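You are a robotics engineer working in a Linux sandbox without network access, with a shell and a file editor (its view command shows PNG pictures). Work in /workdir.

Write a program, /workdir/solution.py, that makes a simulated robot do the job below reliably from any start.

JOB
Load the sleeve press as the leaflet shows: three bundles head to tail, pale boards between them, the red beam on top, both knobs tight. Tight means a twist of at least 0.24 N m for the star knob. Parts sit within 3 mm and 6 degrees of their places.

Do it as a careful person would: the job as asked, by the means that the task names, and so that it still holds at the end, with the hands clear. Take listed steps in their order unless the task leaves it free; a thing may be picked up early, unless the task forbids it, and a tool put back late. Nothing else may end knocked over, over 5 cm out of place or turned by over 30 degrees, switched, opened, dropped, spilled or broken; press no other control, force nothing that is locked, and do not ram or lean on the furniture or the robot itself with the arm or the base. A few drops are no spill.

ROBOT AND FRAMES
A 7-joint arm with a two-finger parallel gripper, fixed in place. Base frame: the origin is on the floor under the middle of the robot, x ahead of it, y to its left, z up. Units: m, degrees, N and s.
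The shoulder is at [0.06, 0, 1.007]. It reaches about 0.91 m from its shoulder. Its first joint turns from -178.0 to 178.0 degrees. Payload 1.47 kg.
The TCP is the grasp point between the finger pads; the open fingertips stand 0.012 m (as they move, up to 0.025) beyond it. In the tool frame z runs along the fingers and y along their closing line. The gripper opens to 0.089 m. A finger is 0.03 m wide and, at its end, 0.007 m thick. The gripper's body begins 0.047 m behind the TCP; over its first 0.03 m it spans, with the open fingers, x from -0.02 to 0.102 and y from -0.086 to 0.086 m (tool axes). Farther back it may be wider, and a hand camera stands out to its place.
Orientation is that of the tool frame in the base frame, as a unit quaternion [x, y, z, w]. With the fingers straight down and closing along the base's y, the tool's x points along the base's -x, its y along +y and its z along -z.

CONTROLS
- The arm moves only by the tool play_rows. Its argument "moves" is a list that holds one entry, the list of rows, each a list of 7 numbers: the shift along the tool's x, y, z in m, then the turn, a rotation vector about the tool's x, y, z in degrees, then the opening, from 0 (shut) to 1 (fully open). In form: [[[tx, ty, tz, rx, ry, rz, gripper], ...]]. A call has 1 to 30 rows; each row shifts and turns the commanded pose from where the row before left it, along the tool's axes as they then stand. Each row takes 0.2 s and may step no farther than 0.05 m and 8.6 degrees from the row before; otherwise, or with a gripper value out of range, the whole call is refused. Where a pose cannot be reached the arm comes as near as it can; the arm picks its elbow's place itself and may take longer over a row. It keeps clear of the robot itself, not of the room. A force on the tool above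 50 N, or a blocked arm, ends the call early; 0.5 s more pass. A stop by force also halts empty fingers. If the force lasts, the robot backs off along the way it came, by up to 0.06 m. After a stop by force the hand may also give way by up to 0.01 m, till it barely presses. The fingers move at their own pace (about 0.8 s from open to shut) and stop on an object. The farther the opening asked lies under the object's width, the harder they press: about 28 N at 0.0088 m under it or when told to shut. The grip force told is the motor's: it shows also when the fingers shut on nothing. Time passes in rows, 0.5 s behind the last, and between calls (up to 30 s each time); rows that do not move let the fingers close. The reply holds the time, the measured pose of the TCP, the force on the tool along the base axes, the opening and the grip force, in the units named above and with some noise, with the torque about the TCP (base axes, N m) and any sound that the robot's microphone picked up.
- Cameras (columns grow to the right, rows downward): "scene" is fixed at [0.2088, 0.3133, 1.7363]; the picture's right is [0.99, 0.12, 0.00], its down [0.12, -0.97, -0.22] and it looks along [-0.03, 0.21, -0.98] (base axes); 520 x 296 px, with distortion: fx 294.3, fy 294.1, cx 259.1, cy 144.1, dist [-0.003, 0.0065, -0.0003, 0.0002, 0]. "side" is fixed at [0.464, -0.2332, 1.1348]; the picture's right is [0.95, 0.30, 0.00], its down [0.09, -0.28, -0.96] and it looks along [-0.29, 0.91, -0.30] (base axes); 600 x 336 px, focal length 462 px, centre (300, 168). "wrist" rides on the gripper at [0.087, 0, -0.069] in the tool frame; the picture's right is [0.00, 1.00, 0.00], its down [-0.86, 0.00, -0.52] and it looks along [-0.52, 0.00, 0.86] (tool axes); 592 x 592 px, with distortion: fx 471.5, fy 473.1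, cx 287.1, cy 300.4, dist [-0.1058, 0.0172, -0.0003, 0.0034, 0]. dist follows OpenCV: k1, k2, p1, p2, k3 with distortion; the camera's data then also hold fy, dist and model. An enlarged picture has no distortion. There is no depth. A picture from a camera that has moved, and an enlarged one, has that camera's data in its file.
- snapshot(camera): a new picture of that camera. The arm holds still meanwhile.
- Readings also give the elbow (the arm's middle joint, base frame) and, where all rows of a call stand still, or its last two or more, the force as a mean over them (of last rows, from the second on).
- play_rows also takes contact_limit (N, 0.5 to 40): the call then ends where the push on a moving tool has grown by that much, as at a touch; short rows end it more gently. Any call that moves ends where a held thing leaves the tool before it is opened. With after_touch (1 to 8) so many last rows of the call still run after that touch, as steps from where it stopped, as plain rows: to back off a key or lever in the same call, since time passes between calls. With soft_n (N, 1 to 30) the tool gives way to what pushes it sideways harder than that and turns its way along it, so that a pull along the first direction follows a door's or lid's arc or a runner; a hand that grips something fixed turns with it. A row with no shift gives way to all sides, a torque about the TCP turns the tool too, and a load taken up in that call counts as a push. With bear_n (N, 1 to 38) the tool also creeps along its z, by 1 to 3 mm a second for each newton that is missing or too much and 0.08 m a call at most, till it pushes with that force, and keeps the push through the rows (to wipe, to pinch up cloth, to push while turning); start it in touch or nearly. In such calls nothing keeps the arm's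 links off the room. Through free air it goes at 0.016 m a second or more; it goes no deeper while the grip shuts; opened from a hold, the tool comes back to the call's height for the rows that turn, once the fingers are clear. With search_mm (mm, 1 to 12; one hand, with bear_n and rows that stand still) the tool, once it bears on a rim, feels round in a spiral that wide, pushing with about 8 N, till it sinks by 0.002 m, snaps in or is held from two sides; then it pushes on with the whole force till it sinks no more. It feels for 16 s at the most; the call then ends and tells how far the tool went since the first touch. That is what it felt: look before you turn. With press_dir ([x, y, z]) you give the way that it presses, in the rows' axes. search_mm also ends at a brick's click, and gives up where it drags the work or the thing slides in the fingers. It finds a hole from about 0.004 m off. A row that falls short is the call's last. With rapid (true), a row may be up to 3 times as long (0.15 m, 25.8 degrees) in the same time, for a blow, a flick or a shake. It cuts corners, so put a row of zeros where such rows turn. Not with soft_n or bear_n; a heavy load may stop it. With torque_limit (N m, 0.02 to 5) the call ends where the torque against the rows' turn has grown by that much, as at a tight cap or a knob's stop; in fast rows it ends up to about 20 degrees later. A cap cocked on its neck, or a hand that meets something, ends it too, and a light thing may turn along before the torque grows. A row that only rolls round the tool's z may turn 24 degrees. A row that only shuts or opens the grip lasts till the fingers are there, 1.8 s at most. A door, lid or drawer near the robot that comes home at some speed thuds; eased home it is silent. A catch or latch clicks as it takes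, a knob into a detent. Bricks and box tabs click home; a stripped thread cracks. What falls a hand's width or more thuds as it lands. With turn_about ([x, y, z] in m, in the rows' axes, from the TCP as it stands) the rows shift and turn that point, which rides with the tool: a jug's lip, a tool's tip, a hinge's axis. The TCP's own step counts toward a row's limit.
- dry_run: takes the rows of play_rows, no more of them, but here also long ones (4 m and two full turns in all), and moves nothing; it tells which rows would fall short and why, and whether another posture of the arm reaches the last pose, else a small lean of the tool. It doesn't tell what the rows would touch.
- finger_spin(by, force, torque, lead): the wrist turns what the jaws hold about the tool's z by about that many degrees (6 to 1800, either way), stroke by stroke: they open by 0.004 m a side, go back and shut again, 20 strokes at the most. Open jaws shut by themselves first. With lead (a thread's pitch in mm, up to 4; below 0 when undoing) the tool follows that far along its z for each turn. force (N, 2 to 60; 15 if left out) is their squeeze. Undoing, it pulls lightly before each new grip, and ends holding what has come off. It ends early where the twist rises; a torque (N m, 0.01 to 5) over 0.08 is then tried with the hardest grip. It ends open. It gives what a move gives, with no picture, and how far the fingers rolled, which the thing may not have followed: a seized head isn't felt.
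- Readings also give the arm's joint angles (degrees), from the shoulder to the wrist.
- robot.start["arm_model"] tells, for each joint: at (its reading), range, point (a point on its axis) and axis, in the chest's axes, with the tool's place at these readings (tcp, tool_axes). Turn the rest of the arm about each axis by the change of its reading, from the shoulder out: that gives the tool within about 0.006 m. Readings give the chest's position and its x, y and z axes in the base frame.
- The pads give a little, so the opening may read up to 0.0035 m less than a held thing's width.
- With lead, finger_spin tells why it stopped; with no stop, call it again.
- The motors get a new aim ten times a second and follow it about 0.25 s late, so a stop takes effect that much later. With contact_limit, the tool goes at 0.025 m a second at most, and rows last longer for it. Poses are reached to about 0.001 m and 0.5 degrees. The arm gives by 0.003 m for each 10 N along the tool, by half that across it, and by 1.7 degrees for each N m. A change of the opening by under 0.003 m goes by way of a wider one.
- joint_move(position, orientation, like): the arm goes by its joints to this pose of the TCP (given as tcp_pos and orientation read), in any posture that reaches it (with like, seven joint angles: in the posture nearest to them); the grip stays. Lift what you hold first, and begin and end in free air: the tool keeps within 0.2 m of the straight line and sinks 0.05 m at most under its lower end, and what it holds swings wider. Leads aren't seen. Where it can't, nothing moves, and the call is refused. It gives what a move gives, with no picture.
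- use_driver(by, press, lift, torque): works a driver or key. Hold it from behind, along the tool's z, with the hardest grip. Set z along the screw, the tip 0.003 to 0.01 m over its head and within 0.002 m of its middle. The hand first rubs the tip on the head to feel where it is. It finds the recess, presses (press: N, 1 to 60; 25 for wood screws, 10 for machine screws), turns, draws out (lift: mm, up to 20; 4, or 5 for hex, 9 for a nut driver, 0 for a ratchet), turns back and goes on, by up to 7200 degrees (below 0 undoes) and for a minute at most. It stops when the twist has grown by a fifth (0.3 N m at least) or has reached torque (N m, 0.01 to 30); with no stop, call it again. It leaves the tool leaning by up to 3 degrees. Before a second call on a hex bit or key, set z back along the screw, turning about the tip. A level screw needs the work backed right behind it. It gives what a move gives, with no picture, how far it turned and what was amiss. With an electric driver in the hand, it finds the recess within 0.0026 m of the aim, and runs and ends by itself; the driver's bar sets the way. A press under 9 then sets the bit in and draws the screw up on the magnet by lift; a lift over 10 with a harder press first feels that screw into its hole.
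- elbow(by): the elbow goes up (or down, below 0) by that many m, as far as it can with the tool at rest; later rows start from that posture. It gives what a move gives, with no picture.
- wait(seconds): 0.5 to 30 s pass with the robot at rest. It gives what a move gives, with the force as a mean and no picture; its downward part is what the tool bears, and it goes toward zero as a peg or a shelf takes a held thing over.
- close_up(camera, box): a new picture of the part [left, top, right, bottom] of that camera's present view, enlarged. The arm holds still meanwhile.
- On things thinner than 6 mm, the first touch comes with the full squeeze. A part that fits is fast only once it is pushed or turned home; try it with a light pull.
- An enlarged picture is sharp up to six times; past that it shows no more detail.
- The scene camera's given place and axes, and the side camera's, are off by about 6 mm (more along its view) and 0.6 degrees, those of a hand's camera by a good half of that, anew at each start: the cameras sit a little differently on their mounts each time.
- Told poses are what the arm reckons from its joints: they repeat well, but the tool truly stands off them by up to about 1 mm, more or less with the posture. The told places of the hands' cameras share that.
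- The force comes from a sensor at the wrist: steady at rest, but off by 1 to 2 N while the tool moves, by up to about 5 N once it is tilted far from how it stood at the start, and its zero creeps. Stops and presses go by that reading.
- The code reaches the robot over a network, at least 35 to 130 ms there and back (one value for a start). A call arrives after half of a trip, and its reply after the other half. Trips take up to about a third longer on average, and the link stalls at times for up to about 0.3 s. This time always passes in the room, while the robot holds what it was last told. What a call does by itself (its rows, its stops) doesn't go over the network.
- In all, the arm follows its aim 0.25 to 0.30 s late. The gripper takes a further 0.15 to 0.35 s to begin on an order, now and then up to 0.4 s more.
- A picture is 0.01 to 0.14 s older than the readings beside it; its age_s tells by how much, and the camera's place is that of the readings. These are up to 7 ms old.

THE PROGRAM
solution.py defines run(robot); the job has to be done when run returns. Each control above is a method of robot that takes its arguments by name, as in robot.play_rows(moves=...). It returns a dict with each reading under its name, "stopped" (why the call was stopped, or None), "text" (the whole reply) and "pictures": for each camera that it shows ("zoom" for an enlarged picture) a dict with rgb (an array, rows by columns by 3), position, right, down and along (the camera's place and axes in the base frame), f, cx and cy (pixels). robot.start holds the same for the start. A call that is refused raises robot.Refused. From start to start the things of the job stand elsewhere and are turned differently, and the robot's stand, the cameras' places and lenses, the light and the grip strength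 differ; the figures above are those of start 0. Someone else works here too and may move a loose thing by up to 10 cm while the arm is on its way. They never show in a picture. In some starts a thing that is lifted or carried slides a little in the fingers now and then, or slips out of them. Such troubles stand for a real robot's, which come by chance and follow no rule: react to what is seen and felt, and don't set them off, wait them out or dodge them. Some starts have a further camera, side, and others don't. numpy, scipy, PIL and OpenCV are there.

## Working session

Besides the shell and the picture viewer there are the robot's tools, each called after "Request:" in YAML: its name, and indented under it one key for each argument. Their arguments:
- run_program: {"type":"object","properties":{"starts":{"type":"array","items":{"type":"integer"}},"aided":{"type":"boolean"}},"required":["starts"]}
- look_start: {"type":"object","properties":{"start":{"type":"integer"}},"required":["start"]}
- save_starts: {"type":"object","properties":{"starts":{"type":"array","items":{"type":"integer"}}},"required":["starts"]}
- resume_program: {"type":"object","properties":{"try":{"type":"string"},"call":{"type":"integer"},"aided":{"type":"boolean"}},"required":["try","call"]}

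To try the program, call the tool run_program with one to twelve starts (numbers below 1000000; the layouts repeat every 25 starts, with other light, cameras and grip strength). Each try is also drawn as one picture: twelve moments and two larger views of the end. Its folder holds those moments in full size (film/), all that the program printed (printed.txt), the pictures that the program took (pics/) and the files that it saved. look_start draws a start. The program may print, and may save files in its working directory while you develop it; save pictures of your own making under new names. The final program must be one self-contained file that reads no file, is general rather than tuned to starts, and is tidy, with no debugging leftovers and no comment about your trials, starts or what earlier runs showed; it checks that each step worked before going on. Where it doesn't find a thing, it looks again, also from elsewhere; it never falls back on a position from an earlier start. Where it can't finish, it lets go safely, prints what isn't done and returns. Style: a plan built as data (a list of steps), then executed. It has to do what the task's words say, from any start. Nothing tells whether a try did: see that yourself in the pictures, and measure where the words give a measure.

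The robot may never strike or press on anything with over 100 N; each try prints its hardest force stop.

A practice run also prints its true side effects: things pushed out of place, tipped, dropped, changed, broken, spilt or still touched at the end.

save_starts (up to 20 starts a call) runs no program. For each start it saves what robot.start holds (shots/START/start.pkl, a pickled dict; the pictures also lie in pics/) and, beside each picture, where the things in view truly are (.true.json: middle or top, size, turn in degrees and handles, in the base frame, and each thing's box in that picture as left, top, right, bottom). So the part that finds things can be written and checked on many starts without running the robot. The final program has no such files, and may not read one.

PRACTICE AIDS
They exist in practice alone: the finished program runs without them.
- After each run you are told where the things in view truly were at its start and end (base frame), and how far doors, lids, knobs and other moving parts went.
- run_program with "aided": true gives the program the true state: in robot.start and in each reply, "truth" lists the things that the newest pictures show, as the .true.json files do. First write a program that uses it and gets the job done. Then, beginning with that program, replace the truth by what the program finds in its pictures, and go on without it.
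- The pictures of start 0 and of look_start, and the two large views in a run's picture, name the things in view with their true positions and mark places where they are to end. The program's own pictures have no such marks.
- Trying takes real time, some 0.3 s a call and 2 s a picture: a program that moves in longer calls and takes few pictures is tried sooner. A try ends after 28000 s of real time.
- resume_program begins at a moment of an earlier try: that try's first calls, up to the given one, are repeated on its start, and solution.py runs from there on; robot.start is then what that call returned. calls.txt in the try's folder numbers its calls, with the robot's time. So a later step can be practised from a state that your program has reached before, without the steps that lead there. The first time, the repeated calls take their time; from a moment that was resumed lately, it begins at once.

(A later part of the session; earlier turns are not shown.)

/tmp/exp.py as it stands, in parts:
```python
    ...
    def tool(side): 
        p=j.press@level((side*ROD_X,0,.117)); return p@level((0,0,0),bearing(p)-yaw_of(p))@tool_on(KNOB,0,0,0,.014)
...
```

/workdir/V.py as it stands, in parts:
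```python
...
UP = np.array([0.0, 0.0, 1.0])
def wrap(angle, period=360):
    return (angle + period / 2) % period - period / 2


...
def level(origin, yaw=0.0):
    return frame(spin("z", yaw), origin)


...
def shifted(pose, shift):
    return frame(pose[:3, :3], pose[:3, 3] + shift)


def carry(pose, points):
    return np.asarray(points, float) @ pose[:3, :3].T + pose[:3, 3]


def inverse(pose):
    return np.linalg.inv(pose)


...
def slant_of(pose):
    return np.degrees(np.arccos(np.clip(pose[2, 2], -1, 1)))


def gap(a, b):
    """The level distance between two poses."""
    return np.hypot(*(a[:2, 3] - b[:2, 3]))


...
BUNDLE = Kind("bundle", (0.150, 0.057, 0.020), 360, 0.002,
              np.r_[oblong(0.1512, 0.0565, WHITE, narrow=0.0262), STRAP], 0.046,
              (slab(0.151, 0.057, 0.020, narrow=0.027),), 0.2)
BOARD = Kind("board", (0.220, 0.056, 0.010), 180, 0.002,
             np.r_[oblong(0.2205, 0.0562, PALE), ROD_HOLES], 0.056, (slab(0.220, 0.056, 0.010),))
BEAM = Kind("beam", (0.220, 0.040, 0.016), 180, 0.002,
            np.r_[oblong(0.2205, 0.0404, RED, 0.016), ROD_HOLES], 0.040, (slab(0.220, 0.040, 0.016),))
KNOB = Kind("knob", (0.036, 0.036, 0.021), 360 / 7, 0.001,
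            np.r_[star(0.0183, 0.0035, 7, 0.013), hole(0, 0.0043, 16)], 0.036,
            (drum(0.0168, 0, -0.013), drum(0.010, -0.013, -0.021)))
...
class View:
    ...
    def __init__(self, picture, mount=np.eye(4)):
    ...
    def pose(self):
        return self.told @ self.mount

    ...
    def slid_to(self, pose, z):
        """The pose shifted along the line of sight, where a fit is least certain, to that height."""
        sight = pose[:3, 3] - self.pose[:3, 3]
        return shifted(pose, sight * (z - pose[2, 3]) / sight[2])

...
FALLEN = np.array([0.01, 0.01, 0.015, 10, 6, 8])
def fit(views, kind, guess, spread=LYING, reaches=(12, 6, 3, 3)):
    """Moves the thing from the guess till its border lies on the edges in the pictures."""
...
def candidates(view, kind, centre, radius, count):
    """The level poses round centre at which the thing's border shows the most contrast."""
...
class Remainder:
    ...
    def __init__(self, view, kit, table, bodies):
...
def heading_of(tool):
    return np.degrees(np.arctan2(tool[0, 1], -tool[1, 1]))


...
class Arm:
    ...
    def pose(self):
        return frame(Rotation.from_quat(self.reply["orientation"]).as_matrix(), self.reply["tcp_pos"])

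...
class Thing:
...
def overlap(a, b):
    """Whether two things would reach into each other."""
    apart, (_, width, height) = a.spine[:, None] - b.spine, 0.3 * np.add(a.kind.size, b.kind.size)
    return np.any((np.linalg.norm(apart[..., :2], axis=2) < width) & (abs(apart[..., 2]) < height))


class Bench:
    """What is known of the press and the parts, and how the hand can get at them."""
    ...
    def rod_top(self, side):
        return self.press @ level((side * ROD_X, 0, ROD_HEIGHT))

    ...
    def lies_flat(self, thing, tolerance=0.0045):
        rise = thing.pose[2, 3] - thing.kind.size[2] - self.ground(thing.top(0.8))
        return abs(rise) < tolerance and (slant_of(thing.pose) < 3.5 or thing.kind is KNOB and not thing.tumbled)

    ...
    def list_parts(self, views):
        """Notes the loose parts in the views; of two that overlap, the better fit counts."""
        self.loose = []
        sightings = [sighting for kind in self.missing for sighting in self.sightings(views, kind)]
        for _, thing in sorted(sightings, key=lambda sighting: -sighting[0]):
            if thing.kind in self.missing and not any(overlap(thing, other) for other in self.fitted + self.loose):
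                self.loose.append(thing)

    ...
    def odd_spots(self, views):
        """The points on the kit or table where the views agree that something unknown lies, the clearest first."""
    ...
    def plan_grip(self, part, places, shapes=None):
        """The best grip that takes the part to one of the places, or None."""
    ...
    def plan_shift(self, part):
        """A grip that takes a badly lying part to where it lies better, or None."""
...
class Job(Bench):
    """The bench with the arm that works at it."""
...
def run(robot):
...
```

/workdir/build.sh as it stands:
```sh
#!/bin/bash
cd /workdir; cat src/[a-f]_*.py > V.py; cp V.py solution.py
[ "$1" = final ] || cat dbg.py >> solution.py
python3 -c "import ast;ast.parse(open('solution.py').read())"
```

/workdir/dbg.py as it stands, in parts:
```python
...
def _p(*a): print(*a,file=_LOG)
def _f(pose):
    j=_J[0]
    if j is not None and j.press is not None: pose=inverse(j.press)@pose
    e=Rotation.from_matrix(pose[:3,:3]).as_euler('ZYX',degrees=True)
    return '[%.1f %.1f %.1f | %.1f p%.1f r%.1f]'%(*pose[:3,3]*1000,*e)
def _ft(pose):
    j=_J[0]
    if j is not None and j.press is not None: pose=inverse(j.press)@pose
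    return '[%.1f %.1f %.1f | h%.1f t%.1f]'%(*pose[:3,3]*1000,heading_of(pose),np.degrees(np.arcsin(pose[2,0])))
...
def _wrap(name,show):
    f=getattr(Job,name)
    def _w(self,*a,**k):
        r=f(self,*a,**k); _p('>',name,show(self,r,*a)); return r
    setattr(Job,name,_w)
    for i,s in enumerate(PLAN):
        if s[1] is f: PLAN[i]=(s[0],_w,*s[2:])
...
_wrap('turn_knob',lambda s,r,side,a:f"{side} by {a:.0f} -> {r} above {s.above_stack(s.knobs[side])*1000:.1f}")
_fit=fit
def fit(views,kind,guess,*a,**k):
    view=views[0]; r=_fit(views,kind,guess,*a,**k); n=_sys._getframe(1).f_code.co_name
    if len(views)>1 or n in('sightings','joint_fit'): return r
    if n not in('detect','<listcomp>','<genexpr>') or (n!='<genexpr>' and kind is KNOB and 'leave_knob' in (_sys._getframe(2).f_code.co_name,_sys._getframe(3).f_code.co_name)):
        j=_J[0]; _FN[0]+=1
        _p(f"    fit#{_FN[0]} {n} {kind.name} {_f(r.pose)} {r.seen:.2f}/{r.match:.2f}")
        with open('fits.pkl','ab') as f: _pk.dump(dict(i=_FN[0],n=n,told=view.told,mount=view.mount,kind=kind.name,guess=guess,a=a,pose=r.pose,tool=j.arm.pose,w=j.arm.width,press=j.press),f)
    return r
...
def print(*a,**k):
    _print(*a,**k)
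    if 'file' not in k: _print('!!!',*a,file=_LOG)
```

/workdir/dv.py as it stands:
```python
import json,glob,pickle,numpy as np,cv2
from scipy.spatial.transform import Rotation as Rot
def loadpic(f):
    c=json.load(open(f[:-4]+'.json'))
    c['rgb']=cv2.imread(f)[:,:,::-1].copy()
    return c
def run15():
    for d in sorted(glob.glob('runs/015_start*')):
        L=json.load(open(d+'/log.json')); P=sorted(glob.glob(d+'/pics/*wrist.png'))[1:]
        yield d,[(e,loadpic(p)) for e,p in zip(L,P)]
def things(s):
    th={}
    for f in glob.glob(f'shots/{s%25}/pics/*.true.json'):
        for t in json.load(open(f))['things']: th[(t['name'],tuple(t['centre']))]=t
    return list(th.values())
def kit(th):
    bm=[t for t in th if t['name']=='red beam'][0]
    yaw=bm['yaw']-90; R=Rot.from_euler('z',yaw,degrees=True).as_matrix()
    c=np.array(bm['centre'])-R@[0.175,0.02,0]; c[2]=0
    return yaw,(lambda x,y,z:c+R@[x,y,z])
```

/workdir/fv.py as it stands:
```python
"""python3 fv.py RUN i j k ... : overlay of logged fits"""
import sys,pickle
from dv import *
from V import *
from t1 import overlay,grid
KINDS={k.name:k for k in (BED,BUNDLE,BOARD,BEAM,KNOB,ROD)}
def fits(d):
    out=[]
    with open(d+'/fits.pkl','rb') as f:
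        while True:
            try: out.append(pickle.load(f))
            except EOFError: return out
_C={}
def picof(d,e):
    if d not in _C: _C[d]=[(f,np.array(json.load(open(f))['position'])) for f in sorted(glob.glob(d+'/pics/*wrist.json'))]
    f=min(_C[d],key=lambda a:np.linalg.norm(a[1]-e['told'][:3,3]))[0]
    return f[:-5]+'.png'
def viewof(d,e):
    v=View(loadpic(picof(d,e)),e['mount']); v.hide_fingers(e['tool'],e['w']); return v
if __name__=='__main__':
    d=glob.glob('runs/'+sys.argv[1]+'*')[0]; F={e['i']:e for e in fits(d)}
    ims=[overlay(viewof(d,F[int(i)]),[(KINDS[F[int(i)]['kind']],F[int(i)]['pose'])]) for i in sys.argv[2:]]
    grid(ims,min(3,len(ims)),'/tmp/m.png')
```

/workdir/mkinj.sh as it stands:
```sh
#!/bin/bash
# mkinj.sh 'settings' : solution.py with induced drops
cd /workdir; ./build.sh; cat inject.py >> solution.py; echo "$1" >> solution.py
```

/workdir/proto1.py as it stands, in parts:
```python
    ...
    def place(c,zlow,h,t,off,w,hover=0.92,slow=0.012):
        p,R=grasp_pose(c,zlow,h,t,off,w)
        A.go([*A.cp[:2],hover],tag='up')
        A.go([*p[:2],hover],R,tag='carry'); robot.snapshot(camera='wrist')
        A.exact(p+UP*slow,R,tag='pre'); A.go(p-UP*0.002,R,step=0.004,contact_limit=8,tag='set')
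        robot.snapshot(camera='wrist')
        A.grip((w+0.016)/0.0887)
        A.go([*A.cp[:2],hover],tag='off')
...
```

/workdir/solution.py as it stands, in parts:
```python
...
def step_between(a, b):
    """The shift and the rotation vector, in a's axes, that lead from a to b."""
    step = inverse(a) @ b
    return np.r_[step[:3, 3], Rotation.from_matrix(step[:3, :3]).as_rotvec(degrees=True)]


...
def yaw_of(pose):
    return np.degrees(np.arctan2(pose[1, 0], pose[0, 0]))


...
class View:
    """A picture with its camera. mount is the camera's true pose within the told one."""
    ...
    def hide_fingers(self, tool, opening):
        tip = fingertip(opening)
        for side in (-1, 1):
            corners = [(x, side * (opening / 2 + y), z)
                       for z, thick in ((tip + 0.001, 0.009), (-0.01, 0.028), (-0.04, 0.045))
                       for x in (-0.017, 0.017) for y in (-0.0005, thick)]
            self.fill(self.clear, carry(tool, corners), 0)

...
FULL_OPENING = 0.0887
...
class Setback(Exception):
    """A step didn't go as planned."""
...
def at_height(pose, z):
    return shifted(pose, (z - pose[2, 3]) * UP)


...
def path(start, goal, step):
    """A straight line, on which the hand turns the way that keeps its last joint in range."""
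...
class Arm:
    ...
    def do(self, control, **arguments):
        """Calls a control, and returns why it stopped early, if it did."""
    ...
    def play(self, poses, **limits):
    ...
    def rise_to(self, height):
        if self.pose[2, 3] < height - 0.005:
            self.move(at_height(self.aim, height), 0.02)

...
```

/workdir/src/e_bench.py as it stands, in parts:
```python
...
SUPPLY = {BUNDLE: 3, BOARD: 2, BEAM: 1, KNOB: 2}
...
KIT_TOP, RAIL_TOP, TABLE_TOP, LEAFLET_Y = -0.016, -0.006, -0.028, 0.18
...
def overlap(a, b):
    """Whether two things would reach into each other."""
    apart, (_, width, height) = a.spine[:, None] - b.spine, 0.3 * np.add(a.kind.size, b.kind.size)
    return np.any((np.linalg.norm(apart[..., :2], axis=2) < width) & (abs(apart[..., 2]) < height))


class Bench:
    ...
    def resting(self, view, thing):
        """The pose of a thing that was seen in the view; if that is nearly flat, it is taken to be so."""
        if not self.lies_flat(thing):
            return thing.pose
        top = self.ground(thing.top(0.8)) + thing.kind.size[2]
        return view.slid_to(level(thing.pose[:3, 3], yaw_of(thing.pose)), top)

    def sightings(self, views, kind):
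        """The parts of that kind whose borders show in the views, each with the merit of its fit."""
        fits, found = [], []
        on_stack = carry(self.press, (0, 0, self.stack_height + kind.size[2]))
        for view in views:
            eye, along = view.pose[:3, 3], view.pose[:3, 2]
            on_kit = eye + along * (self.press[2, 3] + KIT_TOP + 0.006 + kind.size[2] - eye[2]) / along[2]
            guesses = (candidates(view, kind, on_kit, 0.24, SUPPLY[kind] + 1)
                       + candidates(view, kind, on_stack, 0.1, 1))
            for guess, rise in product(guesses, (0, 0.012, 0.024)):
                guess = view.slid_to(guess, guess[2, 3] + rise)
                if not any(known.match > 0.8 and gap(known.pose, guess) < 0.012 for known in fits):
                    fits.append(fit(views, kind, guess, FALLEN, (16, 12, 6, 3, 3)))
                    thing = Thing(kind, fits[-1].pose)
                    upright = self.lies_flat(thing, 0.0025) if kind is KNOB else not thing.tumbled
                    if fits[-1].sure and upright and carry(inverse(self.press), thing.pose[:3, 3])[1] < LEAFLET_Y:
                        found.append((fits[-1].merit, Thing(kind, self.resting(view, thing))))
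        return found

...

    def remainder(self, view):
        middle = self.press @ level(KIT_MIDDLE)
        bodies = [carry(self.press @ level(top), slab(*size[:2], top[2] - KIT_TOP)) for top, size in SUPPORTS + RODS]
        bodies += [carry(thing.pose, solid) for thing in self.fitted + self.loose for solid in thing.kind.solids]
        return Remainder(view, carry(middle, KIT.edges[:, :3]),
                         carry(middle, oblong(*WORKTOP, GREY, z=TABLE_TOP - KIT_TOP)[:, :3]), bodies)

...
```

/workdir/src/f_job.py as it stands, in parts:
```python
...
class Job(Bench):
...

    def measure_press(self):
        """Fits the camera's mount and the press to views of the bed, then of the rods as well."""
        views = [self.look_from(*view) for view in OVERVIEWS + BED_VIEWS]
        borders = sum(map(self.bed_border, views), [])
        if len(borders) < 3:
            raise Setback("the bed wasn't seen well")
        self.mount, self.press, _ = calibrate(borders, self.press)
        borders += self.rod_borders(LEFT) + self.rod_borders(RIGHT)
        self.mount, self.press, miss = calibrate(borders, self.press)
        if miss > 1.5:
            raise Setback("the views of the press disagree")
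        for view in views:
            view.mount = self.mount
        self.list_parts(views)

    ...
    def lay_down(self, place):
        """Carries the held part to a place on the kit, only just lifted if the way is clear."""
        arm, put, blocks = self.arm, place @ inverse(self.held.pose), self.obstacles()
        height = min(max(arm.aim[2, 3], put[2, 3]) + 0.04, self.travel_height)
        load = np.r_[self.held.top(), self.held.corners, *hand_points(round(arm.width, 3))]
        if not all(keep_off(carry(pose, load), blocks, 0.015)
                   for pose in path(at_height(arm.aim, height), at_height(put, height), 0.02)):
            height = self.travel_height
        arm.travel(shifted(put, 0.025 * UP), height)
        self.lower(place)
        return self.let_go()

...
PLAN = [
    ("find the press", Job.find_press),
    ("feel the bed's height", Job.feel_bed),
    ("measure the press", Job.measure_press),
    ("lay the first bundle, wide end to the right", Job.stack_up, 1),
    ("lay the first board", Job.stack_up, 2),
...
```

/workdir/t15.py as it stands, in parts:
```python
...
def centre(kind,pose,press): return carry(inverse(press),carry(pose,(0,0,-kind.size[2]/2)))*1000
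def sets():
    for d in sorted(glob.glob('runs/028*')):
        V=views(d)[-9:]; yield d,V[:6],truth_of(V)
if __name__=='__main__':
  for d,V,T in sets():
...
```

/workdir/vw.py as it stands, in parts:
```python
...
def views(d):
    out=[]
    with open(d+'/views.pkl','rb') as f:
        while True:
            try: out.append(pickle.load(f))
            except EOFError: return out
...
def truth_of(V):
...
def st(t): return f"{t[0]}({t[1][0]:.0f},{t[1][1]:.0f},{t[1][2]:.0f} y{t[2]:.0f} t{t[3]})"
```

```bash
cd /workdir && sed -i 's/load = np.r_\[self.held.top(), self.held.corners, \*hand_points(round(arm.width, 3))\]/load = np.vstack([self.held.top(), self.held.corners, *hand_points(round(arm.width, 3))])/' src/f_job.py && ./build.sh && cat > t19.py <<'EOF'
from t15 import *
import sys
def bench(e):
    b=Bench(); b.press=e['press']
    b.stack=[Thing(KINDS[k],p) for k,p in e.get('stack',[])]; b.knobs={s:Thing(KNOB,p) for s,p in e.get('knobs',{}).items()}
    return b
def report(b,T):
    out=[]; used=[]
    for p in b.loose:
        c=centre(p.kind,p.pose,b.press); t=min((t for t in T if t[0]==p.kind.name),key=lambda t:np.linalg.norm(t[1]-c),default=None)
        if t is None or np.linalg.norm(t[1]-c)>15: out.append(f"FALSE {p.kind.name}({c[0]:.0f},{c[1]:.0f},{c[2]:.0f})"); continue
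        used.append(id(t)); out.append(f"{p.kind.name[:2]} e{np.linalg.norm(t[1]-c):.1f}"+(f" t{t[3]}/{slant_of(p.pose):.0f}" if t[3] or slant_of(p.pose)>.01 else '')+('' if b.lies_flat(p) else '^'))
    return ' | '.join(out)+' MISSING '*bool(b.missing)+' '.join(st(t) for t in T if id(t) not in used and KINDS[t[0]] in b.missing and np.hypot(*t[1][:2])>5)
if __name__=='__main__':
  for d in sorted(glob.glob('runs/028*')):
    V=views(d); e=V[-1]
    i=[k for k,x in enumerate(V) if 'measure_press' in x['who']]; W=V[i[0]:i[0]+5]
    vs=[viewof(d,x) for x in W]
    for v in vs: v.mount=e['mount']
    for x in W: x['press']=e['press']
    b=bench(e); t0=time.time(); b.list_parts(vs); print(d[-4:],'start',report(b,truth_of(W)),'%.0fs'%(time.time()-t0))
    W=V[-9:-3]; vs=[viewof(d,x) for x in W]; b=bench(e); t0=time.time(); b.list_parts(vs)
    print('     drop ',report(b,truth_of(V[-9:])),[(carry(inverse(b.press),s)*1000).round().tolist() for s in b.odd_spots(vs)],'%.0fs'%(time.time()-t0))
EOF
python3 t19.py
```

```text
Still running in the background as job /tmp/bash_jobs.1000/58ce5c124af4 (pid 6818).
```

```bash
cat /tmp/bash_jobs.1000/58ce5c124af4/stdout /tmp/bash_jobs.1000/58ce5c124af4/stderr; top -bn1 | head -12
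```

```text
top - 19:00:10 up  6:36,  0 users,  load average: 1.22, 0.99, 0.61
Tasks: 83 total, 2 running, 81 sleep, 0 d-sleep, 0 stopped, 0 zombie
%Cpu(s): 48.8 us,  0.0 sy,  0.0 ni, 46.3 id,  2.4 wa,  0.0 hi,  0.0 si,  2.4 st 
MiB Mem :   3984.7 total,   3492.0 free,    451.8 used,    270.1 buff/cache     
MiB Swap:      0.0 total,      0.0 free,      0.0 used.   3533.0 avail Mem 

  PID USER      PR  NI    VIRT    RES    SHR S  %CPU  %MEM     TIME+ COMMAND
 6827 agent     20   0  660156 161668  57420 R  94.2   4.0  10:08.46 python3.13
    1 root      10 -10   65928  13892  10036 S   0.0   0.3   1:07.85 process_a+
    2 root      20   0       0      0      0 S   0.0   0.0   0:00.00 kthreadd
    3 root      20   0       0      0      0 S   0.0   0.0   0:00.00 pool_work+
    4 root       0 -20       0      0      0 I   0.0   0.0   0:00.00 kworker/R+
```

```bash
cat /tmp/bash_jobs.1000/58ce5c124af4/stdout /tmp/bash_jobs.1000/58ce5c124af4/stderr; cd /workdir; cat > t20.py <<'EOF'
from t19 import *
import cProfile,pstats
d=rd('028_start1003'); V=views(d); e=V[-1]; vs=[viewof(d,x) for x in V[-9:-3]]; b=bench(e)
cProfile.run('b.list_parts(vs)','/tmp/p'); pstats.Stats('/tmp/p').sort_stats('cumtime').print_stats(16)
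EOF
python3 t20.py | cut -c1-150
```

```text
1001 start bu e0.5 | bu e0.6 | bo e0.1 | bo e0.2 | be e0.6 | bu e0.7 | kn e0.6 MISSING knob(277,-37,-6 y66 t0) 51s
     drop  bu e0.4 | bu e0.5 | bu e0.6 | bo e0.3 | bo e0.3 | be e0.7 | kn e0.6 MISSING knob(247,30,-1 y-99 t45) [[250.0, 32.0, -16.0]] 59s
1002 start bu e1.1 | bu e1.2 | bu e1.0 | bo e1.5 | bo e1.8 | be e1.2 | kn e1.3 MISSING knob(260,-31,-6 y0 t0) 46s
     drop  bu e1.4 | bu e1.2 | bo e1.0 | bo e0.8 | be e2.1 t20/17^ | bu e0.7 | kn e1.3 MISSING knob(1769,-20,-753 y-117 t45) [] 52s
1003 start bu e0.6 | bu e1.3 | bu e0.7 | bo e0.6 | bo e0.4 | be e0.8 | kn e0.7 MISSING knob(275,-10,-6 y-58 t0) 52s
     drop  bu e1.4 | bo e0.9 | bo e0.9 | be e0.6 | bu e0.7 t16/15^ | kn e1.1 | bu e1.1 MISSING knob(231,-75,-1 y54 t45) [[226.0, -72.0, -16.0]] 60s
1005 start bu e0.9 | bu e1.7 | bo e1.3 | bo e1.6 | be e1.2 | bu e1.2 | kn e1.9 MISSING knob(259,-30,-6 y0 t0) 49s
     drop  bu e1.3 | bu e1.3 | bu e0.9 | bo e1.6 | bo e1.6 | be e1.1 | kn e1.6 MISSING knob(241,-115,-6 y123 t180) [[238.0, -116.0, -16.0]] 59s
1009 start bu e1.7 | bu e1.2 | bo e1.3 | bo e1.5 | be e1.2 | bu e1.3 | kn e1.6 MISSING knob(241,-23,-6 y-99 t0) 53s
     drop  bu e1.1 | bu e1.8 | bu e1.4 | bo e1.0 | bo e1.1 | be e0.5 | kn e1.0 | kn e1.9 [] 59s
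1012 start bu e0.5 | bu e0.4 | bo e0.6 | be e0.9 | bo e1.1 | bu e0.7 | kn e0.7 MISSING knob(254,-46,-6 y156 t0) 54s
     drop  bu e0.6 | bo e0.6 | bo e0.3 | be e1.2 t18/18^ | bu e1.3 t0/0^ | kn e0.8 | kn e1.0 | bu e0.7 [[82.0, -52.0, -16.0]] 59s
1013 start bu e1.0 | bu e0.8 | bo e0.8 | bo e1.2 | be e1.3 | bu e1.5 | kn e1.7 MISSING knob(265,-17,-6 y-73 t0) 49s
     drop  bu e0.8 | bu e1.1 | bu e1.8 | bo e1.0 | bo e1.1 | kn e1.7 | be e1.6 t22/14^ MISSING knob(1184,449,-751 y38 t90) [] 58s
1021 start bu e1.6 | bu e0.9 | bo e1.3 | bo e0.7 | be e0.7 | bu e1.4 | kn e0.4 MISSING knob(260,-30,-6 y-0 t0) 48s
     drop  bu e1.1 | bu e0.5 | bu e1.4 | bo e1.4 | bo e0.5 | be e1.7 t14/17^ | kn e0.4 | kn e1.3 [] 58s
Wed Dec 23 19:06:10 2026    /tmp/p

         33983734 function calls (33969792 primitive calls) in 71.215 seconds

   Ordered by: cumulative time
   List reduced from 357 to 16 due to restriction <16>

   ncalls  tottime  percall  cumtime  percall filename:lineno(function)
        1    0.000    0.000   71.217   71.217 {built-in method builtins.exec}
        1    0.000    0.000   71.217   71.217 <string>:1(<module>)
        1    0.000    0.000   71.217   71.217 /workdir/V.py:890(list_parts)
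        4    0.009    0.002   71.214   17.804 /workdir/V.py:871(sightings)
      177    0.060    0.000   55.370    0.313 /workdir/V.py:325(fit)
      885    0.005    0.000   33.566    0.038 /workdir/V.py:295(solve)
    97164    0.748    0.000   27.861    0.000 /workdir/V.py:297(residuals)
    97164    0.269    0.000   26.079    0.000 /workdir/V.py:334(<lambda>)
```

```bash
cd /workdir && python3 - <<'EOF'
p='src/e_bench.py'; s=open(p).read()
i=s.index("    def sightings("); j=s.index("    def remainder(")
s=s[:i]+'''    def guesses(self, views, kind):
        """Rough poses for a part, each with its view: as if it lay on the kit or the stack, then higher."""
        on_stack, tried = carry(self.press, (0, 0, self.stack_height + kind.size[2])), []
        for view in views:
            eye, along = view.pose[:3, 3], view.pose[:3, 2]
            on_kit = eye + along * (self.press[2, 3] + KIT_TOP + 0.006 + kind.size[2] - eye[2]) / along[2]
            for guess in candidates(view, kind, on_kit, 0.24, SUPPLY[kind] + 1) + candidates(view, kind, on_stack, 0.1, 1):
                tried.append((view, guess))
                yield view, guess
        for rise, (view, guess) in product((0.012, 0.024), tried):
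            yield view, view.slid_to(guess, guess[2, 3] + rise)

    def is_new(self, thing):
        return (thing.kind in self.missing and carry(inverse(self.press), thing.pose[:3, 3])[1] < LEAFLET_Y
                and not any(overlap(thing, other) for other in self.fitted + self.loose))

    def list_parts(self, views):
        """Notes the loose parts whose borders show in the views; poorer fits count only where no good one does."""
        self.loose, doubtful = [], []
        for kind in self.missing:
            for view, guess in self.guesses(views, kind):
                if self.is_new(Thing(kind, guess)):
                    sighting = fit(views, kind, guess, FALLEN, (16, 12, 6, 3, 3))
                    thing = Thing(kind, sighting.pose)
                    if sighting.sure and (self.lies_flat(thing, 0.0025) if kind is KNOB else not thing.tumbled):
                        thing.pose = self.resting(view, thing)
                        if sighting.match > 0.85 and self.is_new(thing):
                            self.loose.append(thing)
                        doubtful.append((sighting.merit, thing))
                if kind not in self.missing:
                    break
        for _, thing in sorted(doubtful, key=lambda option: -option[0]):
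            if self.is_new(thing):
                self.loose.append(thing)

'''+s[j:]
open(p,'w').write(s)
p='src/f_job.py'; s=open(p).read()
s=s.replace('''        for view in views:
            view.mount = self.mount
        self.list_parts(views)
''','')
open(p,'w').write(s)
p='t19.py'; s=open(p).read()
i=s.index("    i=[k for"); j=s.index("    W=V[-9:-3]")
s=s[:i]+s[j:]
open(p,'w').write(s)
EOF
./build.sh; python3 t19.py
```

```text
     drop  bu e0.4 | bu e0.5 | bu e0.6 | bo e0.3 | bo e0.3 | be e0.7 | kn e0.6 MISSING knob(247,30,-1 y-99 t45) [[250.0, 32.0, -16.0]] 12s
     drop  bu e1.4 | bu e1.2 | bu e0.7 | bo e1.0 | bo e0.8 | be e2.0 t20/17^ | kn e1.3 MISSING knob(1769,-20,-753 y-117 t45) [] 8s
     drop  bu e1.4 | bu e0.7 t16/15^ | bo e0.9 | bo e0.9 | be e0.6 | kn e1.0 MISSING bundle(7,-124,-6 y-35 t0) knob(231,-75,-1 y54 t45) [[62.0, -152.0, -16.0], [6.0, -136.0, -16.0], [226.0, -72.0, -16.0]] 25s
     drop  bu e1.3 | bu e1.3 | bu e0.9 | bo e1.6 | bo e1.6 | be e1.1 | kn e1.6 MISSING knob(241,-115,-6 y123 t180) [[238.0, -116.0, -16.0]] 15s
     drop  bu e1.1 | bu e1.8 | bu e1.4 | bo e1.0 | bo e1.1 | be e1.0 | kn e1.0 | kn e2.3 [] 13s
     drop  bu e0.6 | bu e1.3 t0/0^ | bo e0.3 | bo e0.6 | be e1.2 t18/18^ | kn e0.8 | kn e1.0 | bu e0.6 [[82.0, -52.0, -16.0]] 20s
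     drop  bu e0.8 | bu e1.1 | bu e1.8 | bo e1.0 | bo e1.1 | be e1.6 t22/14^ | kn e1.7 MISSING knob(1184,449,-751 y38 t90) [] 10s
     drop  bu e1.1 | bu e0.5 | bu e1.4 | bo e1.4 | bo e0.5 | be e1.7 t14/17^ | kn e0.4 | kn e1.3 [] 5s
```

```bash
cd /workdir && cat > t21.py <<'EOF'
# matches of the logged fits of a run with the present model
from fv import *
import collections
R=collections.defaultdict(list)
for d in sorted(glob.glob('runs/026*'))[:8]+[glob.glob('runs/027_start1012*')[0]]:
    old={int(l.split('#')[1].split()[0]):float(l.rsplit('/',1)[1]) for l in open(d+'/dbg.txt') if 'fit#' in l}
    for e in fits(d):
        if e['n'] not in('follow','measure_held'): continue
        s=fit([viewof(d,e)],KINDS[e['kind']],e['guess'],*e['a'])
        R[e['n'],e['kind']].append((s.match,old[e['i']],gap(s.pose,e['pose'])*1000))
for k,v in R.items():
    v=np.array(v); print(k,len(v),'new',np.sort(v[:,0])[:6].round(2),'old',np.sort(v[:,1])[:6].round(2),'moved',np.sort(v[:,2])[-3:].round(1))
EOF
python3 t21.py
```

```text
('follow', 'bundle') 108 new [0.07 0.83 0.84 0.84 0.84 0.84] old [0.05 0.81 0.83 0.86 0.86 0.87] moved [0.3 0.5 0.6]
('measure_held', 'bundle') 101 new [0.14 0.15 0.93 0.94 0.95 0.96] old [0.04 0.11 0.59 0.63 0.65 0.68] moved [0.4 0.6 1.2]
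('follow', 'board') 79 new [0.79 0.86 0.89 0.91 0.93 0.95] old [0.69 0.81 0.84 0.86 0.86 0.89] moved [0. 0. 0.]
('measure_held', 'board') 58 new [0.68 0.71 0.71 0.71 0.75 0.75] old [0.12 0.66 0.69 0.69 0.69 0.72] moved [0. 0. 0.]
('follow', 'beam') 35 new [0.95 0.95 0.96 0.96 0.96 0.96] old [0.79 0.79 0.82 0.85 0.85 0.85] moved [0. 0. 0.]
('measure_held', 'beam') 25 new [0.98 1.   1.   1.   1.   1.  ] old [0.88 0.88 0.92 0.92 0.92 0.92] moved [0. 0. 0.]
('follow', 'knob') 51 new [0.74 0.76 0.79 0.79 0.79 0.79] old [0.72 0.73 0.73 0.73 0.76 0.76] moved [0.8 0.9 1. ]
('measure_held', 'knob') 49 new [0.55 0.64 0.64 0.67 0.68 0.73] old [0.48 0.5  0.52 0.52 0.52 0.55] moved [1.8 2.1 2.2]
```

```bash
cd /workdir && python3 - <<'EOF'
p='src/e_bench.py'; s=open(p).read()
s=s.replace('''b.spine, 0.3 * np.add(a.kind.size, b.kind.size)
    return np.any((np.linalg.norm(apart[..., :2], axis=2) < width) & (abs(apart[..., 2]) < height))''','''b.spine, np.add(a.kind.size, b.kind.size)
    return np.any((np.linalg.norm(apart[..., :2], axis=2) < width / 6) & (abs(apart[..., 2]) < height / 4))''')
open(p,'w').write(s)
EOF
./build.sh; python3 t19.py; cat > t8.py <<'EOF'
from dv import *
from V import *
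import time
for s in range(25):
    th=things(s); yaw,K=kit(th); j=Job.__new__(Job); Bench.__init__(j); j.press=level(K(0,0,.768),yaw)
    for t in th:
        k={'yellow':BUNDLE,'pale':BOARD,'red':BEAM,'star':KNOB}.get(t['name'].split()[0])
        if k: j.loose.append(Thing(k,level([*t['centre'][:2],t['foot_top_z'][1]],t['yaw'])))
    out=[]; t0=time.time()
    if j.intruders or not all(map(j.lies_flat,j.loose)) or any(map(j.covering,j.loose)): print('ODD')
    for n in range(8):
        kind,places=j.next_layer if n<6 else (KNOB,[shifted(j.rod_top(2*n-13),.021*UP)])
        parts=sorted((p for p in j.loose if p.kind is kind),key=j.precedence)
        for i,p in enumerate(parts):
            g=j.plan_grip(p,places)
            if g: break
        tag=''
        if not g:
            g=j.plan_shift(p); tag='S'+str((carry(inverse(j.press),g.place[:3,3])[:2]*1000).round())+f"t{np.degrees(np.arcsin((p.pose@g.tool)[2,0])):.0f}"; p.pose=g.place; g=j.plan_grip(p,places)
        tk,pt=p.pose@g.tool,g.place@g.tool
        out.append(f"{kind.name[:2]}{i or ''}{tag} {wrap(heading_of(tk)-yaw):.0f}>{wrap(heading_of(pt)-yaw):.0f} t{np.degrees(np.arcsin(tk[2,0])):.0f} {g.tool[0,3]*1000:.0f},{g.tool[2,3]*1000:.0f}{'n' if g.opening-kind.width<.01 else ''}")
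        j.loose.remove(p)
        if kind is not KNOB: j.stack.append(Thing(kind,places[0]))
        else: j.knobs[n]=Thing(KNOB,shifted(places[0],-.014*UP))
    print(s,'|'.join(out),round(time.time()-t0,1))
EOF
python3 t8.py
```

```text
     drop  bu e0.4 | bu e0.5 | bu e0.6 | bo e0.3 | bo e0.3 | be e0.7 | kn e0.6 MISSING knob(247,30,-1 y-99 t45) [[250.0, 32.0, -16.0]] 11s
     drop  bu e1.4 | bu e1.2 | bu e0.7 | bo e1.0 | bo e0.8 | be e2.0 t20/17^ | kn e1.3 MISSING knob(1769,-20,-753 y-117 t45) [] 9s
     drop  bu e1.4 | bu e0.7 t16/15^ | bo e0.9 | bo e0.9 | be e0.6 | kn e1.0 | bu e1.1 MISSING knob(231,-75,-1 y54 t45) [[226.0, -72.0, -16.0]] 27s
     drop  bu e1.3 | bu e1.3 | bu e0.9 | bo e1.6 | bo e1.6 | be e1.1 | kn e1.6 MISSING knob(241,-115,-6 y123 t180) [[238.0, -116.0, -16.0]] 15s
     drop  bu e1.1 | bu e1.8 | bu e1.4 | bo e1.0 | bo e1.1 | be e1.0 | kn e1.0 | kn e2.3 [] 14s
     drop  bu e0.6 | bu e1.3 t0/0^ | bo e0.3 | bo e0.6 | be e1.2 t18/18^ | kn e0.8 | kn e1.0 | bu e0.7 [[82.0, -52.0, -16.0]] 21s
     drop  bu e0.8 | bu e1.1 | bu e1.8 | bo e1.0 | bo e1.1 | be e1.6 t22/14^ | kn e1.7 MISSING knob(1184,449,-751 y38 t90) [] 12s
     drop  bu e1.1 | bu e0.5 | bu e1.4 | bo e1.4 | bo e0.5 | be e1.7 t14/17^ | kn e0.4 | kn e1.3 [] 6s
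0 bu -177>-180 t13 4,9|bo 90>-180 t20 21,10|bu -2>-180 t13 -4,9|bo 90>-180 t35 5,19|bu -176>-180 t13 4,9|be 90>-180 t8 31,12|kn 90>121 t0 0,11|kn 83>106 t0 0,11 1.5
1 bu -177>-180 t13 4,9|bo 90>-180 t20 21,10|bu -2>-180 t13 -4,9|bo 90>-180 t35 5,19|bu -176>-180 t13 4,9|be 90>-180 t8 31,12|kn 89>128 t0 0,11|kn 96>113 t0 0,11 1.5
2 bu -177>-180 t13 4,9|bo 90>-180 t20 21,10|bu -20>-180 t13 -4,9|bo 90>-180 t25 19,10|bu -176>-180 t13 4,9|be 90>-180 t8 31,12|kn 105>131 t0 0,11|kn 93>115 t0 0,11 1.4
3 bu -177>-180 t13 4,9|bo 90>-180 t20 21,10|bu -35>-180 t13 -4,9|bo 90>-180 t20 21,10|bu -176>-180 t13 4,9|be 90>-180 t8 31,12|kn 90>126 t0 0,11|kn 92>109 t0 0,11 1.4
4 bu -177>-180 t13 4,9|bo 90>-180 t20 21,10|bu -2>-180 t13 -4,9|bo 90>-180 t20 21,10|bu -176>-180 t13 4,9|be 90>-180 t8 31,12|kn 90>127 t0 0,11|kn 90>110 t0 0,11 1.4
5 bu -177>-180 t13 4,9|bo 90>-180 t20 21,10|bu -26>-180 t13 -4,9|bo 90>-180 t20 21,10|bu -176>-180 t13 4,9|be 90>-180 t8 31,12|kn 75>115 t0 0,11|kn 75>97 t0 0,11 1.4
6 bu -177>-180 t13 4,9|bo 90>-180 t20 21,10|bu 93>-180 t13 -4,9|bo 90>-180 t25 19,10|bu -176>-180 t13 4,9|be 90>-180 t8 31,12|kn 85>123 t0 0,11|kn 97>107 t0 0,11 1.5
7 bu -177>-180 t13 4,9|bo 90>-180 t20 21,10|bu -113>-180 t13 -4,9|bo 90>-180 t35 5,19|bu -176>-180 t13 4,9|be 90>-180 t8 31,12|kn 90>116 t3 -0,12|kn 90>100 t0 0,11 4.0
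8 bu -177>-180 t13 4,9|bo 90>-180 t20 21,10|bu -2>-180 t13 -4,9|bo 90>-180 t35 5,19|bu -176>-180 t13 4,9|be 90>-180 t8 31,12|kn 90>116 t3 -0,12|kn 90>100 t0 0,11 4.1
9 bu -177>-180 t13 4,9|bo 90>-180 t20 21,10|bu -8>-180 t13 -4,9|bo 90>-180 t20 21,10|bu -176>-180 t13 4,9|be 90>-180 t8 31,12|kn 81>113 t0 0,11|kn 75>97 t0 0,11 1.5
10 bu -177>-180 t13 4,9|bo 90>-180 t20 21,10|bu -2>-180 t13 -4,9|bo 90>-180 t20 21,10|bu -176>-180 t13 4,9|be 90>-180 t8 31,12|kn 75>115 t0 0,11|kn 75>97 t0 0,11 1.4
11 bu -177>-180 t13 4,9|bo 90>-180 t20 21,10|bu -2>-180 t13 -4,9|bo 90>-180 t20 21,10|bu -176>-180 t13 4,9|be 90>-180 t8 31,12|kn 90>126 t0 0,11|kn 90>109 t0 0,11 1.4
12 bu -177>-180 t13 4,9|bo 90>-180 t20 21,10|bu 55>-180 t13 -4,9|bo 90>-180 t20 21,10|bu -176>-180 t13 4,9|be 90>-180 t8 31,12|kn 84>119 t0 0,11|kn 81>102 t0 0,11 1.4
13 bu -177>-180 t13 4,9|bo 90>-180 t20 21,10|bu -2>-180 t13 -4,9|bo 90>-180 t25 19,10|bu -176>-180 t13 4,9|be 90>-180 t8 31,12|kn 90>123 t0 0,11|kn 92>107 t0 0,11 1.4
14 bu -177>-180 t13 4,9|bo 90>-180 t20 21,10|bu -2>-180 t13 -4,9|bo 90>-180 t20 21,10|bu -176>-180 t13 4,9|be 90>-180 t8 31,12|kn 90>127 t0 0,11|kn 90>110 t0 0,11 1.4
15 bu -177>-180 t13 4,9|bo 90>-180 t20 21,10|bu -2>-180 t13 -4,9|bo 90>-180 t25 19,10|bu -176>-180 t13 4,9|be 90>-180 t8 31,12|kn 87>117 t0 0,11|kn 81>101 t0 0,11 1.4
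16 bu 173>-180 t13 4,9|bo 90>-180 t20 21,10|bu -2>-180 t13 -4,9|bo 90>-180 t25 19,10|bu -176>-180 t13 4,9|be 90>-180 t8 31,12|kn 83>117 t0 0,11|kn 90>101 t0 0,11 1.4
17 bu -177>-180 t13 4,9|bo 90>-180 t20 21,10|bu -2>-180 t13 -4,9|bo 90>-180 t35 5,19|bu 169>-180 t13 4,9|be 90>-180 t8 31,12|kn 87>121 t0 0,11|kn 90>106 t0 0,11 1.5
18 bu -177>-180 t13 4,9|bo 90>-180 t20 21,10|bu 89>-180 t13 -4,9|bo 90>-180 t20 21,10|bu -176>-180 t13 4,9|be 90>-180 t8 31,12|kn 87>126 t0 0,11|kn 90>109 t0 0,11 1.4
19 bu -177>-180 t13 4,9|bo 90>-180 t20 21,10|bu -2>-180 t13 -4,9|bo 90>-180 t20 21,10|bu -176>-180 t13 4,9|be 90>-180 t8 31,12|kn 90>119 t0 0,11|kn 92>102 t0 0,11 1.4
20 bu -177>-180 t13 4,9|bo 90>-180 t20 21,10|bu 116>0 t13 4,9|bo 90>-180 t20 21,10|bu -176>-180 t13 4,9|be 90>-180 t8 31,12|kn 90>123 t0 0,11|kn 90>105 t0 0,11 1.4
21 bu -177>-180 t13 4,9|bo 90>-180 t20 21,10|bu -2>-180 t13 -4,9|bo 90>-180 t30 18,11|bu -176>-180 t13 4,9|be 90>-180 t8 31,12|kn 75>112 t0 0,11|kn 75>96 t0 0,11 1.4
22 bu -177>-180 t13 4,9|bo 90>-180 t20 21,10|bu -2>-180 t13 -4,9|bo 90>-180 t25 19,10|bu -176>-180 t13 4,9|be 90>-180 t8 31,12|kn 90>117 t0 0,11|kn 90>101 t0 0,11 1.4
23 bu -177>-180 t13 4,9|bo 90>-180 t20 21,10|bu -2>-180 t13 -4,9|bo 90>-180 t25 19,10|bu -176>-180 t13 4,9|be 90>-180 t8 31,12|kn 90>123 t0 0,11|kn 90>107 t0 0,11 1.4
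24 bu -177>-180 t13 4,9|bo 90>-180 t20 21,10|bu 60>-180 t13 -4,9|bo 90>-180 t35 5,19|bu -176>-180 t13 4,9|be 90>-180 t8 31,12|kn 90>121 t0 0,11|kn 90>106 t0 0,11 1.4
```

```bash
cd /workdir && for r in 026_start1001 026_start1007 025_start8 026_start1021; do echo $r; sed -n '/===== lay the second board/,/===== lay the third/p' runs/$r/dbg.txt | grep "grip<pick\|short" | cut -c1-100; done
cat > inject.py <<'EOF'

# ---- dev: induced drops
import zlib as _z, json as _js
_R=[None]; _DONE={}; _TR={}
def _rng(job):
    if _R[0] is None: _R[0]=np.random.default_rng(_z.crc32(job.arm.robot.start['pictures']['wrist']['rgb'].tobytes())+SEED)
    return _R[0]
def _truth(job,tag):
    out=[]
    for t in _TR.values():
        if any(n in t['name'] for n in('bundle','pressing','beam','knob')):
            c=carry(inverse(job.press),t['centre'])*1000
            out.append(f"{t['name'].split()[-1]}({c[0]:.0f},{c[1]:.0f},{c[2]:.0f} y{wrap(t['yaw']-yaw_of(job.press)):.0f} t{t['tilt']})")
    _p('TRUTH',tag,*sorted(set(out)))
def _look(self):
    r=self.arm.robot.snapshot(camera='wrist'); _N[0]+=1; _p(f"  {_N[0]} snapshot wrist")
    view=View(r['pictures']['wrist'],self.mount); view.hide_fingers(self.arm.pose,self.arm.width)
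    tr=r.get('truth') or []
    for t in tr: _TR[t['name'],tuple(t['centre'])]=t
    with open('views.pkl','ab') as f: _pk.dump(dict(n=_N[0],survey=self.surveys,who=[_sys._getframe(i).f_code.co_name for i in (1,2,3)],told=view.told,mount=view.mount,tool=self.arm.pose,w=self.arm.width,press=self.press,truth=list(tr),stack=[(t.kind.name,t.pose) for t in self.stack],knobs={s:t.pose for s,t in self.knobs.items()},loose=[(t.kind.name,t.pose) for t in self.loose]),f)
    return view
Job.look=_look
_bo=Job.bring_over
def _drop(self,place):
    arm=self.arm; kind=self.held.kind; R=_rng(self)
    key=(len(self.stack),len(self.knobs))
    if key not in _DONE:
        _DONE[key]=1
        if R.random()<P_DROP[kind.name]:
            goal=at_height(place@inverse(self.held.pose),self.travel_height)
            if R.random()<P_LIFT:
                poses=path(arm.aim,at_height(arm.aim,self.travel_height),0.02); u=-1; k=R.integers(3,len(poses)+1); poses+=poses[-1:]*3
            else:
                arm.rise_to(self.travel_height)
                poses=path(arm.aim,goal,0.03); u=R.random()*U_MAX; k=int(u*len(poses))
                if k>3: arm.play(poses[:k-3]); poses=poses[k-3:]; k=3
                poses=poses[:k+4]
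            rows=[[*map(float,step_between(a,b)),0.0 if i<k-1 else (kind.width+0.02)/FULL_OPENING] for i,(a,b) in enumerate(zip([arm.aim,*poses],poses))]
            arm.do('play_rows',moves=[rows]); arm.opening=FULL_OPENING; self.held=None
            arm.do('wait',seconds=2)
            _p('DROP',kind.name,round(u,2),_ft(arm.pose))
            raise Setback(f"injected drop of the {kind.name}")
    return _bo(self,place)
Job.bring_over=_drop
_sv=Job.survey
def _survey(self):
    _TR.clear()
    try: _sv(self)
    finally: _truth(self,''); _p('FOUND',*(t.kind.name+'(%.0f,%.0f,%.0f y%.0f t%.0f)'%(*carry(inverse(self.press)@t.pose,(0,0,-t.kind.size[2]/2))*1000,yaw_of(inverse(self.press)@t.pose),slant_of(t.pose)) for t in self.loose),'stack',len(self.stack))
Job.survey=_survey
SEED=0; P_LIFT=.4; U_MAX=.7
PLAN[:]=[s for s in PLAN if not s[0].startswith(('run the','tighten','check'))]
EOF
python3 - <<'EOF'
p='/workdir/dbg.py'; s=open(p).read()
s=s.replace("_fit=fit\n","""_wrap('plan_shift',lambda s,r,p:f"{p.kind.name} "+(f"take {_ft(p.pose@r.tool)} off {r.tool[0,3]*1000:.0f} open {(r.opening-r.width)*1000:.0f} put {_ft(r.place@r.tool)} slant {slant_of(r.place):.0f}" if r else 'None'))
_wrap('plan_drag',lambda s,r,p:f"{p.kind.name} "+(f"touch {_ft(r[0])} pull {(r[1]@s.press[:3,:3]*1000).round()}" if r else 'None'))
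_fs=fit_silhouette
def fit_silhouette(rem,kind,spot):
    r=_fs(rem,kind,spot); _p(f"    silhouette {kind.name} {_f(r[2])} cover {r[0]:.0f} share {r[1]:.2f}"); return r
_fit=fit
""")
s=s.replace("if len(views)>1 or n in('sightings','joint_fit'): return r","if len(views)>1: return r")
open(p,'w').write(s)
EOF
./mkinj.sh 'P_DROP=dict(bundle=.6,board=.7,beam=.8,knob=.7); ATTEMPTS=5'; python3 -c "import ast;ast.parse(open('/workdir/solution.py').read())"
```

```text
026_start1001
  107 t163 grip<pick<fetch 2  [-262.3 25.3 23.3 | h90.0 t35.0] w55.9 F[-1.4, -0.7, 0.4] J[61, 74, -2
> lower short -0.4 [0.5 0.0 59.6 | 0.1 p0.1 r0.1]
026_start1007
  138 t196 grip<pick<fetch 2  [-262.4 24.7 21.3 | h90.0 t34.7] w56.2 F[-0.3, 0.0, 0.0] J[97, 78, -34
> lower short -0.3 [0.7 0.9 59.7 | 179.8 p0.0 r0.0]
025_start8
  98 t152 grip<pick<fetch 2  [-262.7 24.6 22.3 | h90.0 t35.0] w55.9 F[-0.2, -0.2, 0.1] J[89, 75, -11
> lower short 0.2 [-0.8 -0.3 60.2 | -180.0 p-0.3 r-0.2]
026_start1021
  107 t163 grip<pick<fetch 2  [-261.9 38.4 15.0 | h89.9 t29.9] w55.9 F[0.4, -0.8, -0.4] J[85, 69, -1
> lower short 1.1 [0.0 0.5 61.1 | -180.0 p0.2 r-0.1]
```

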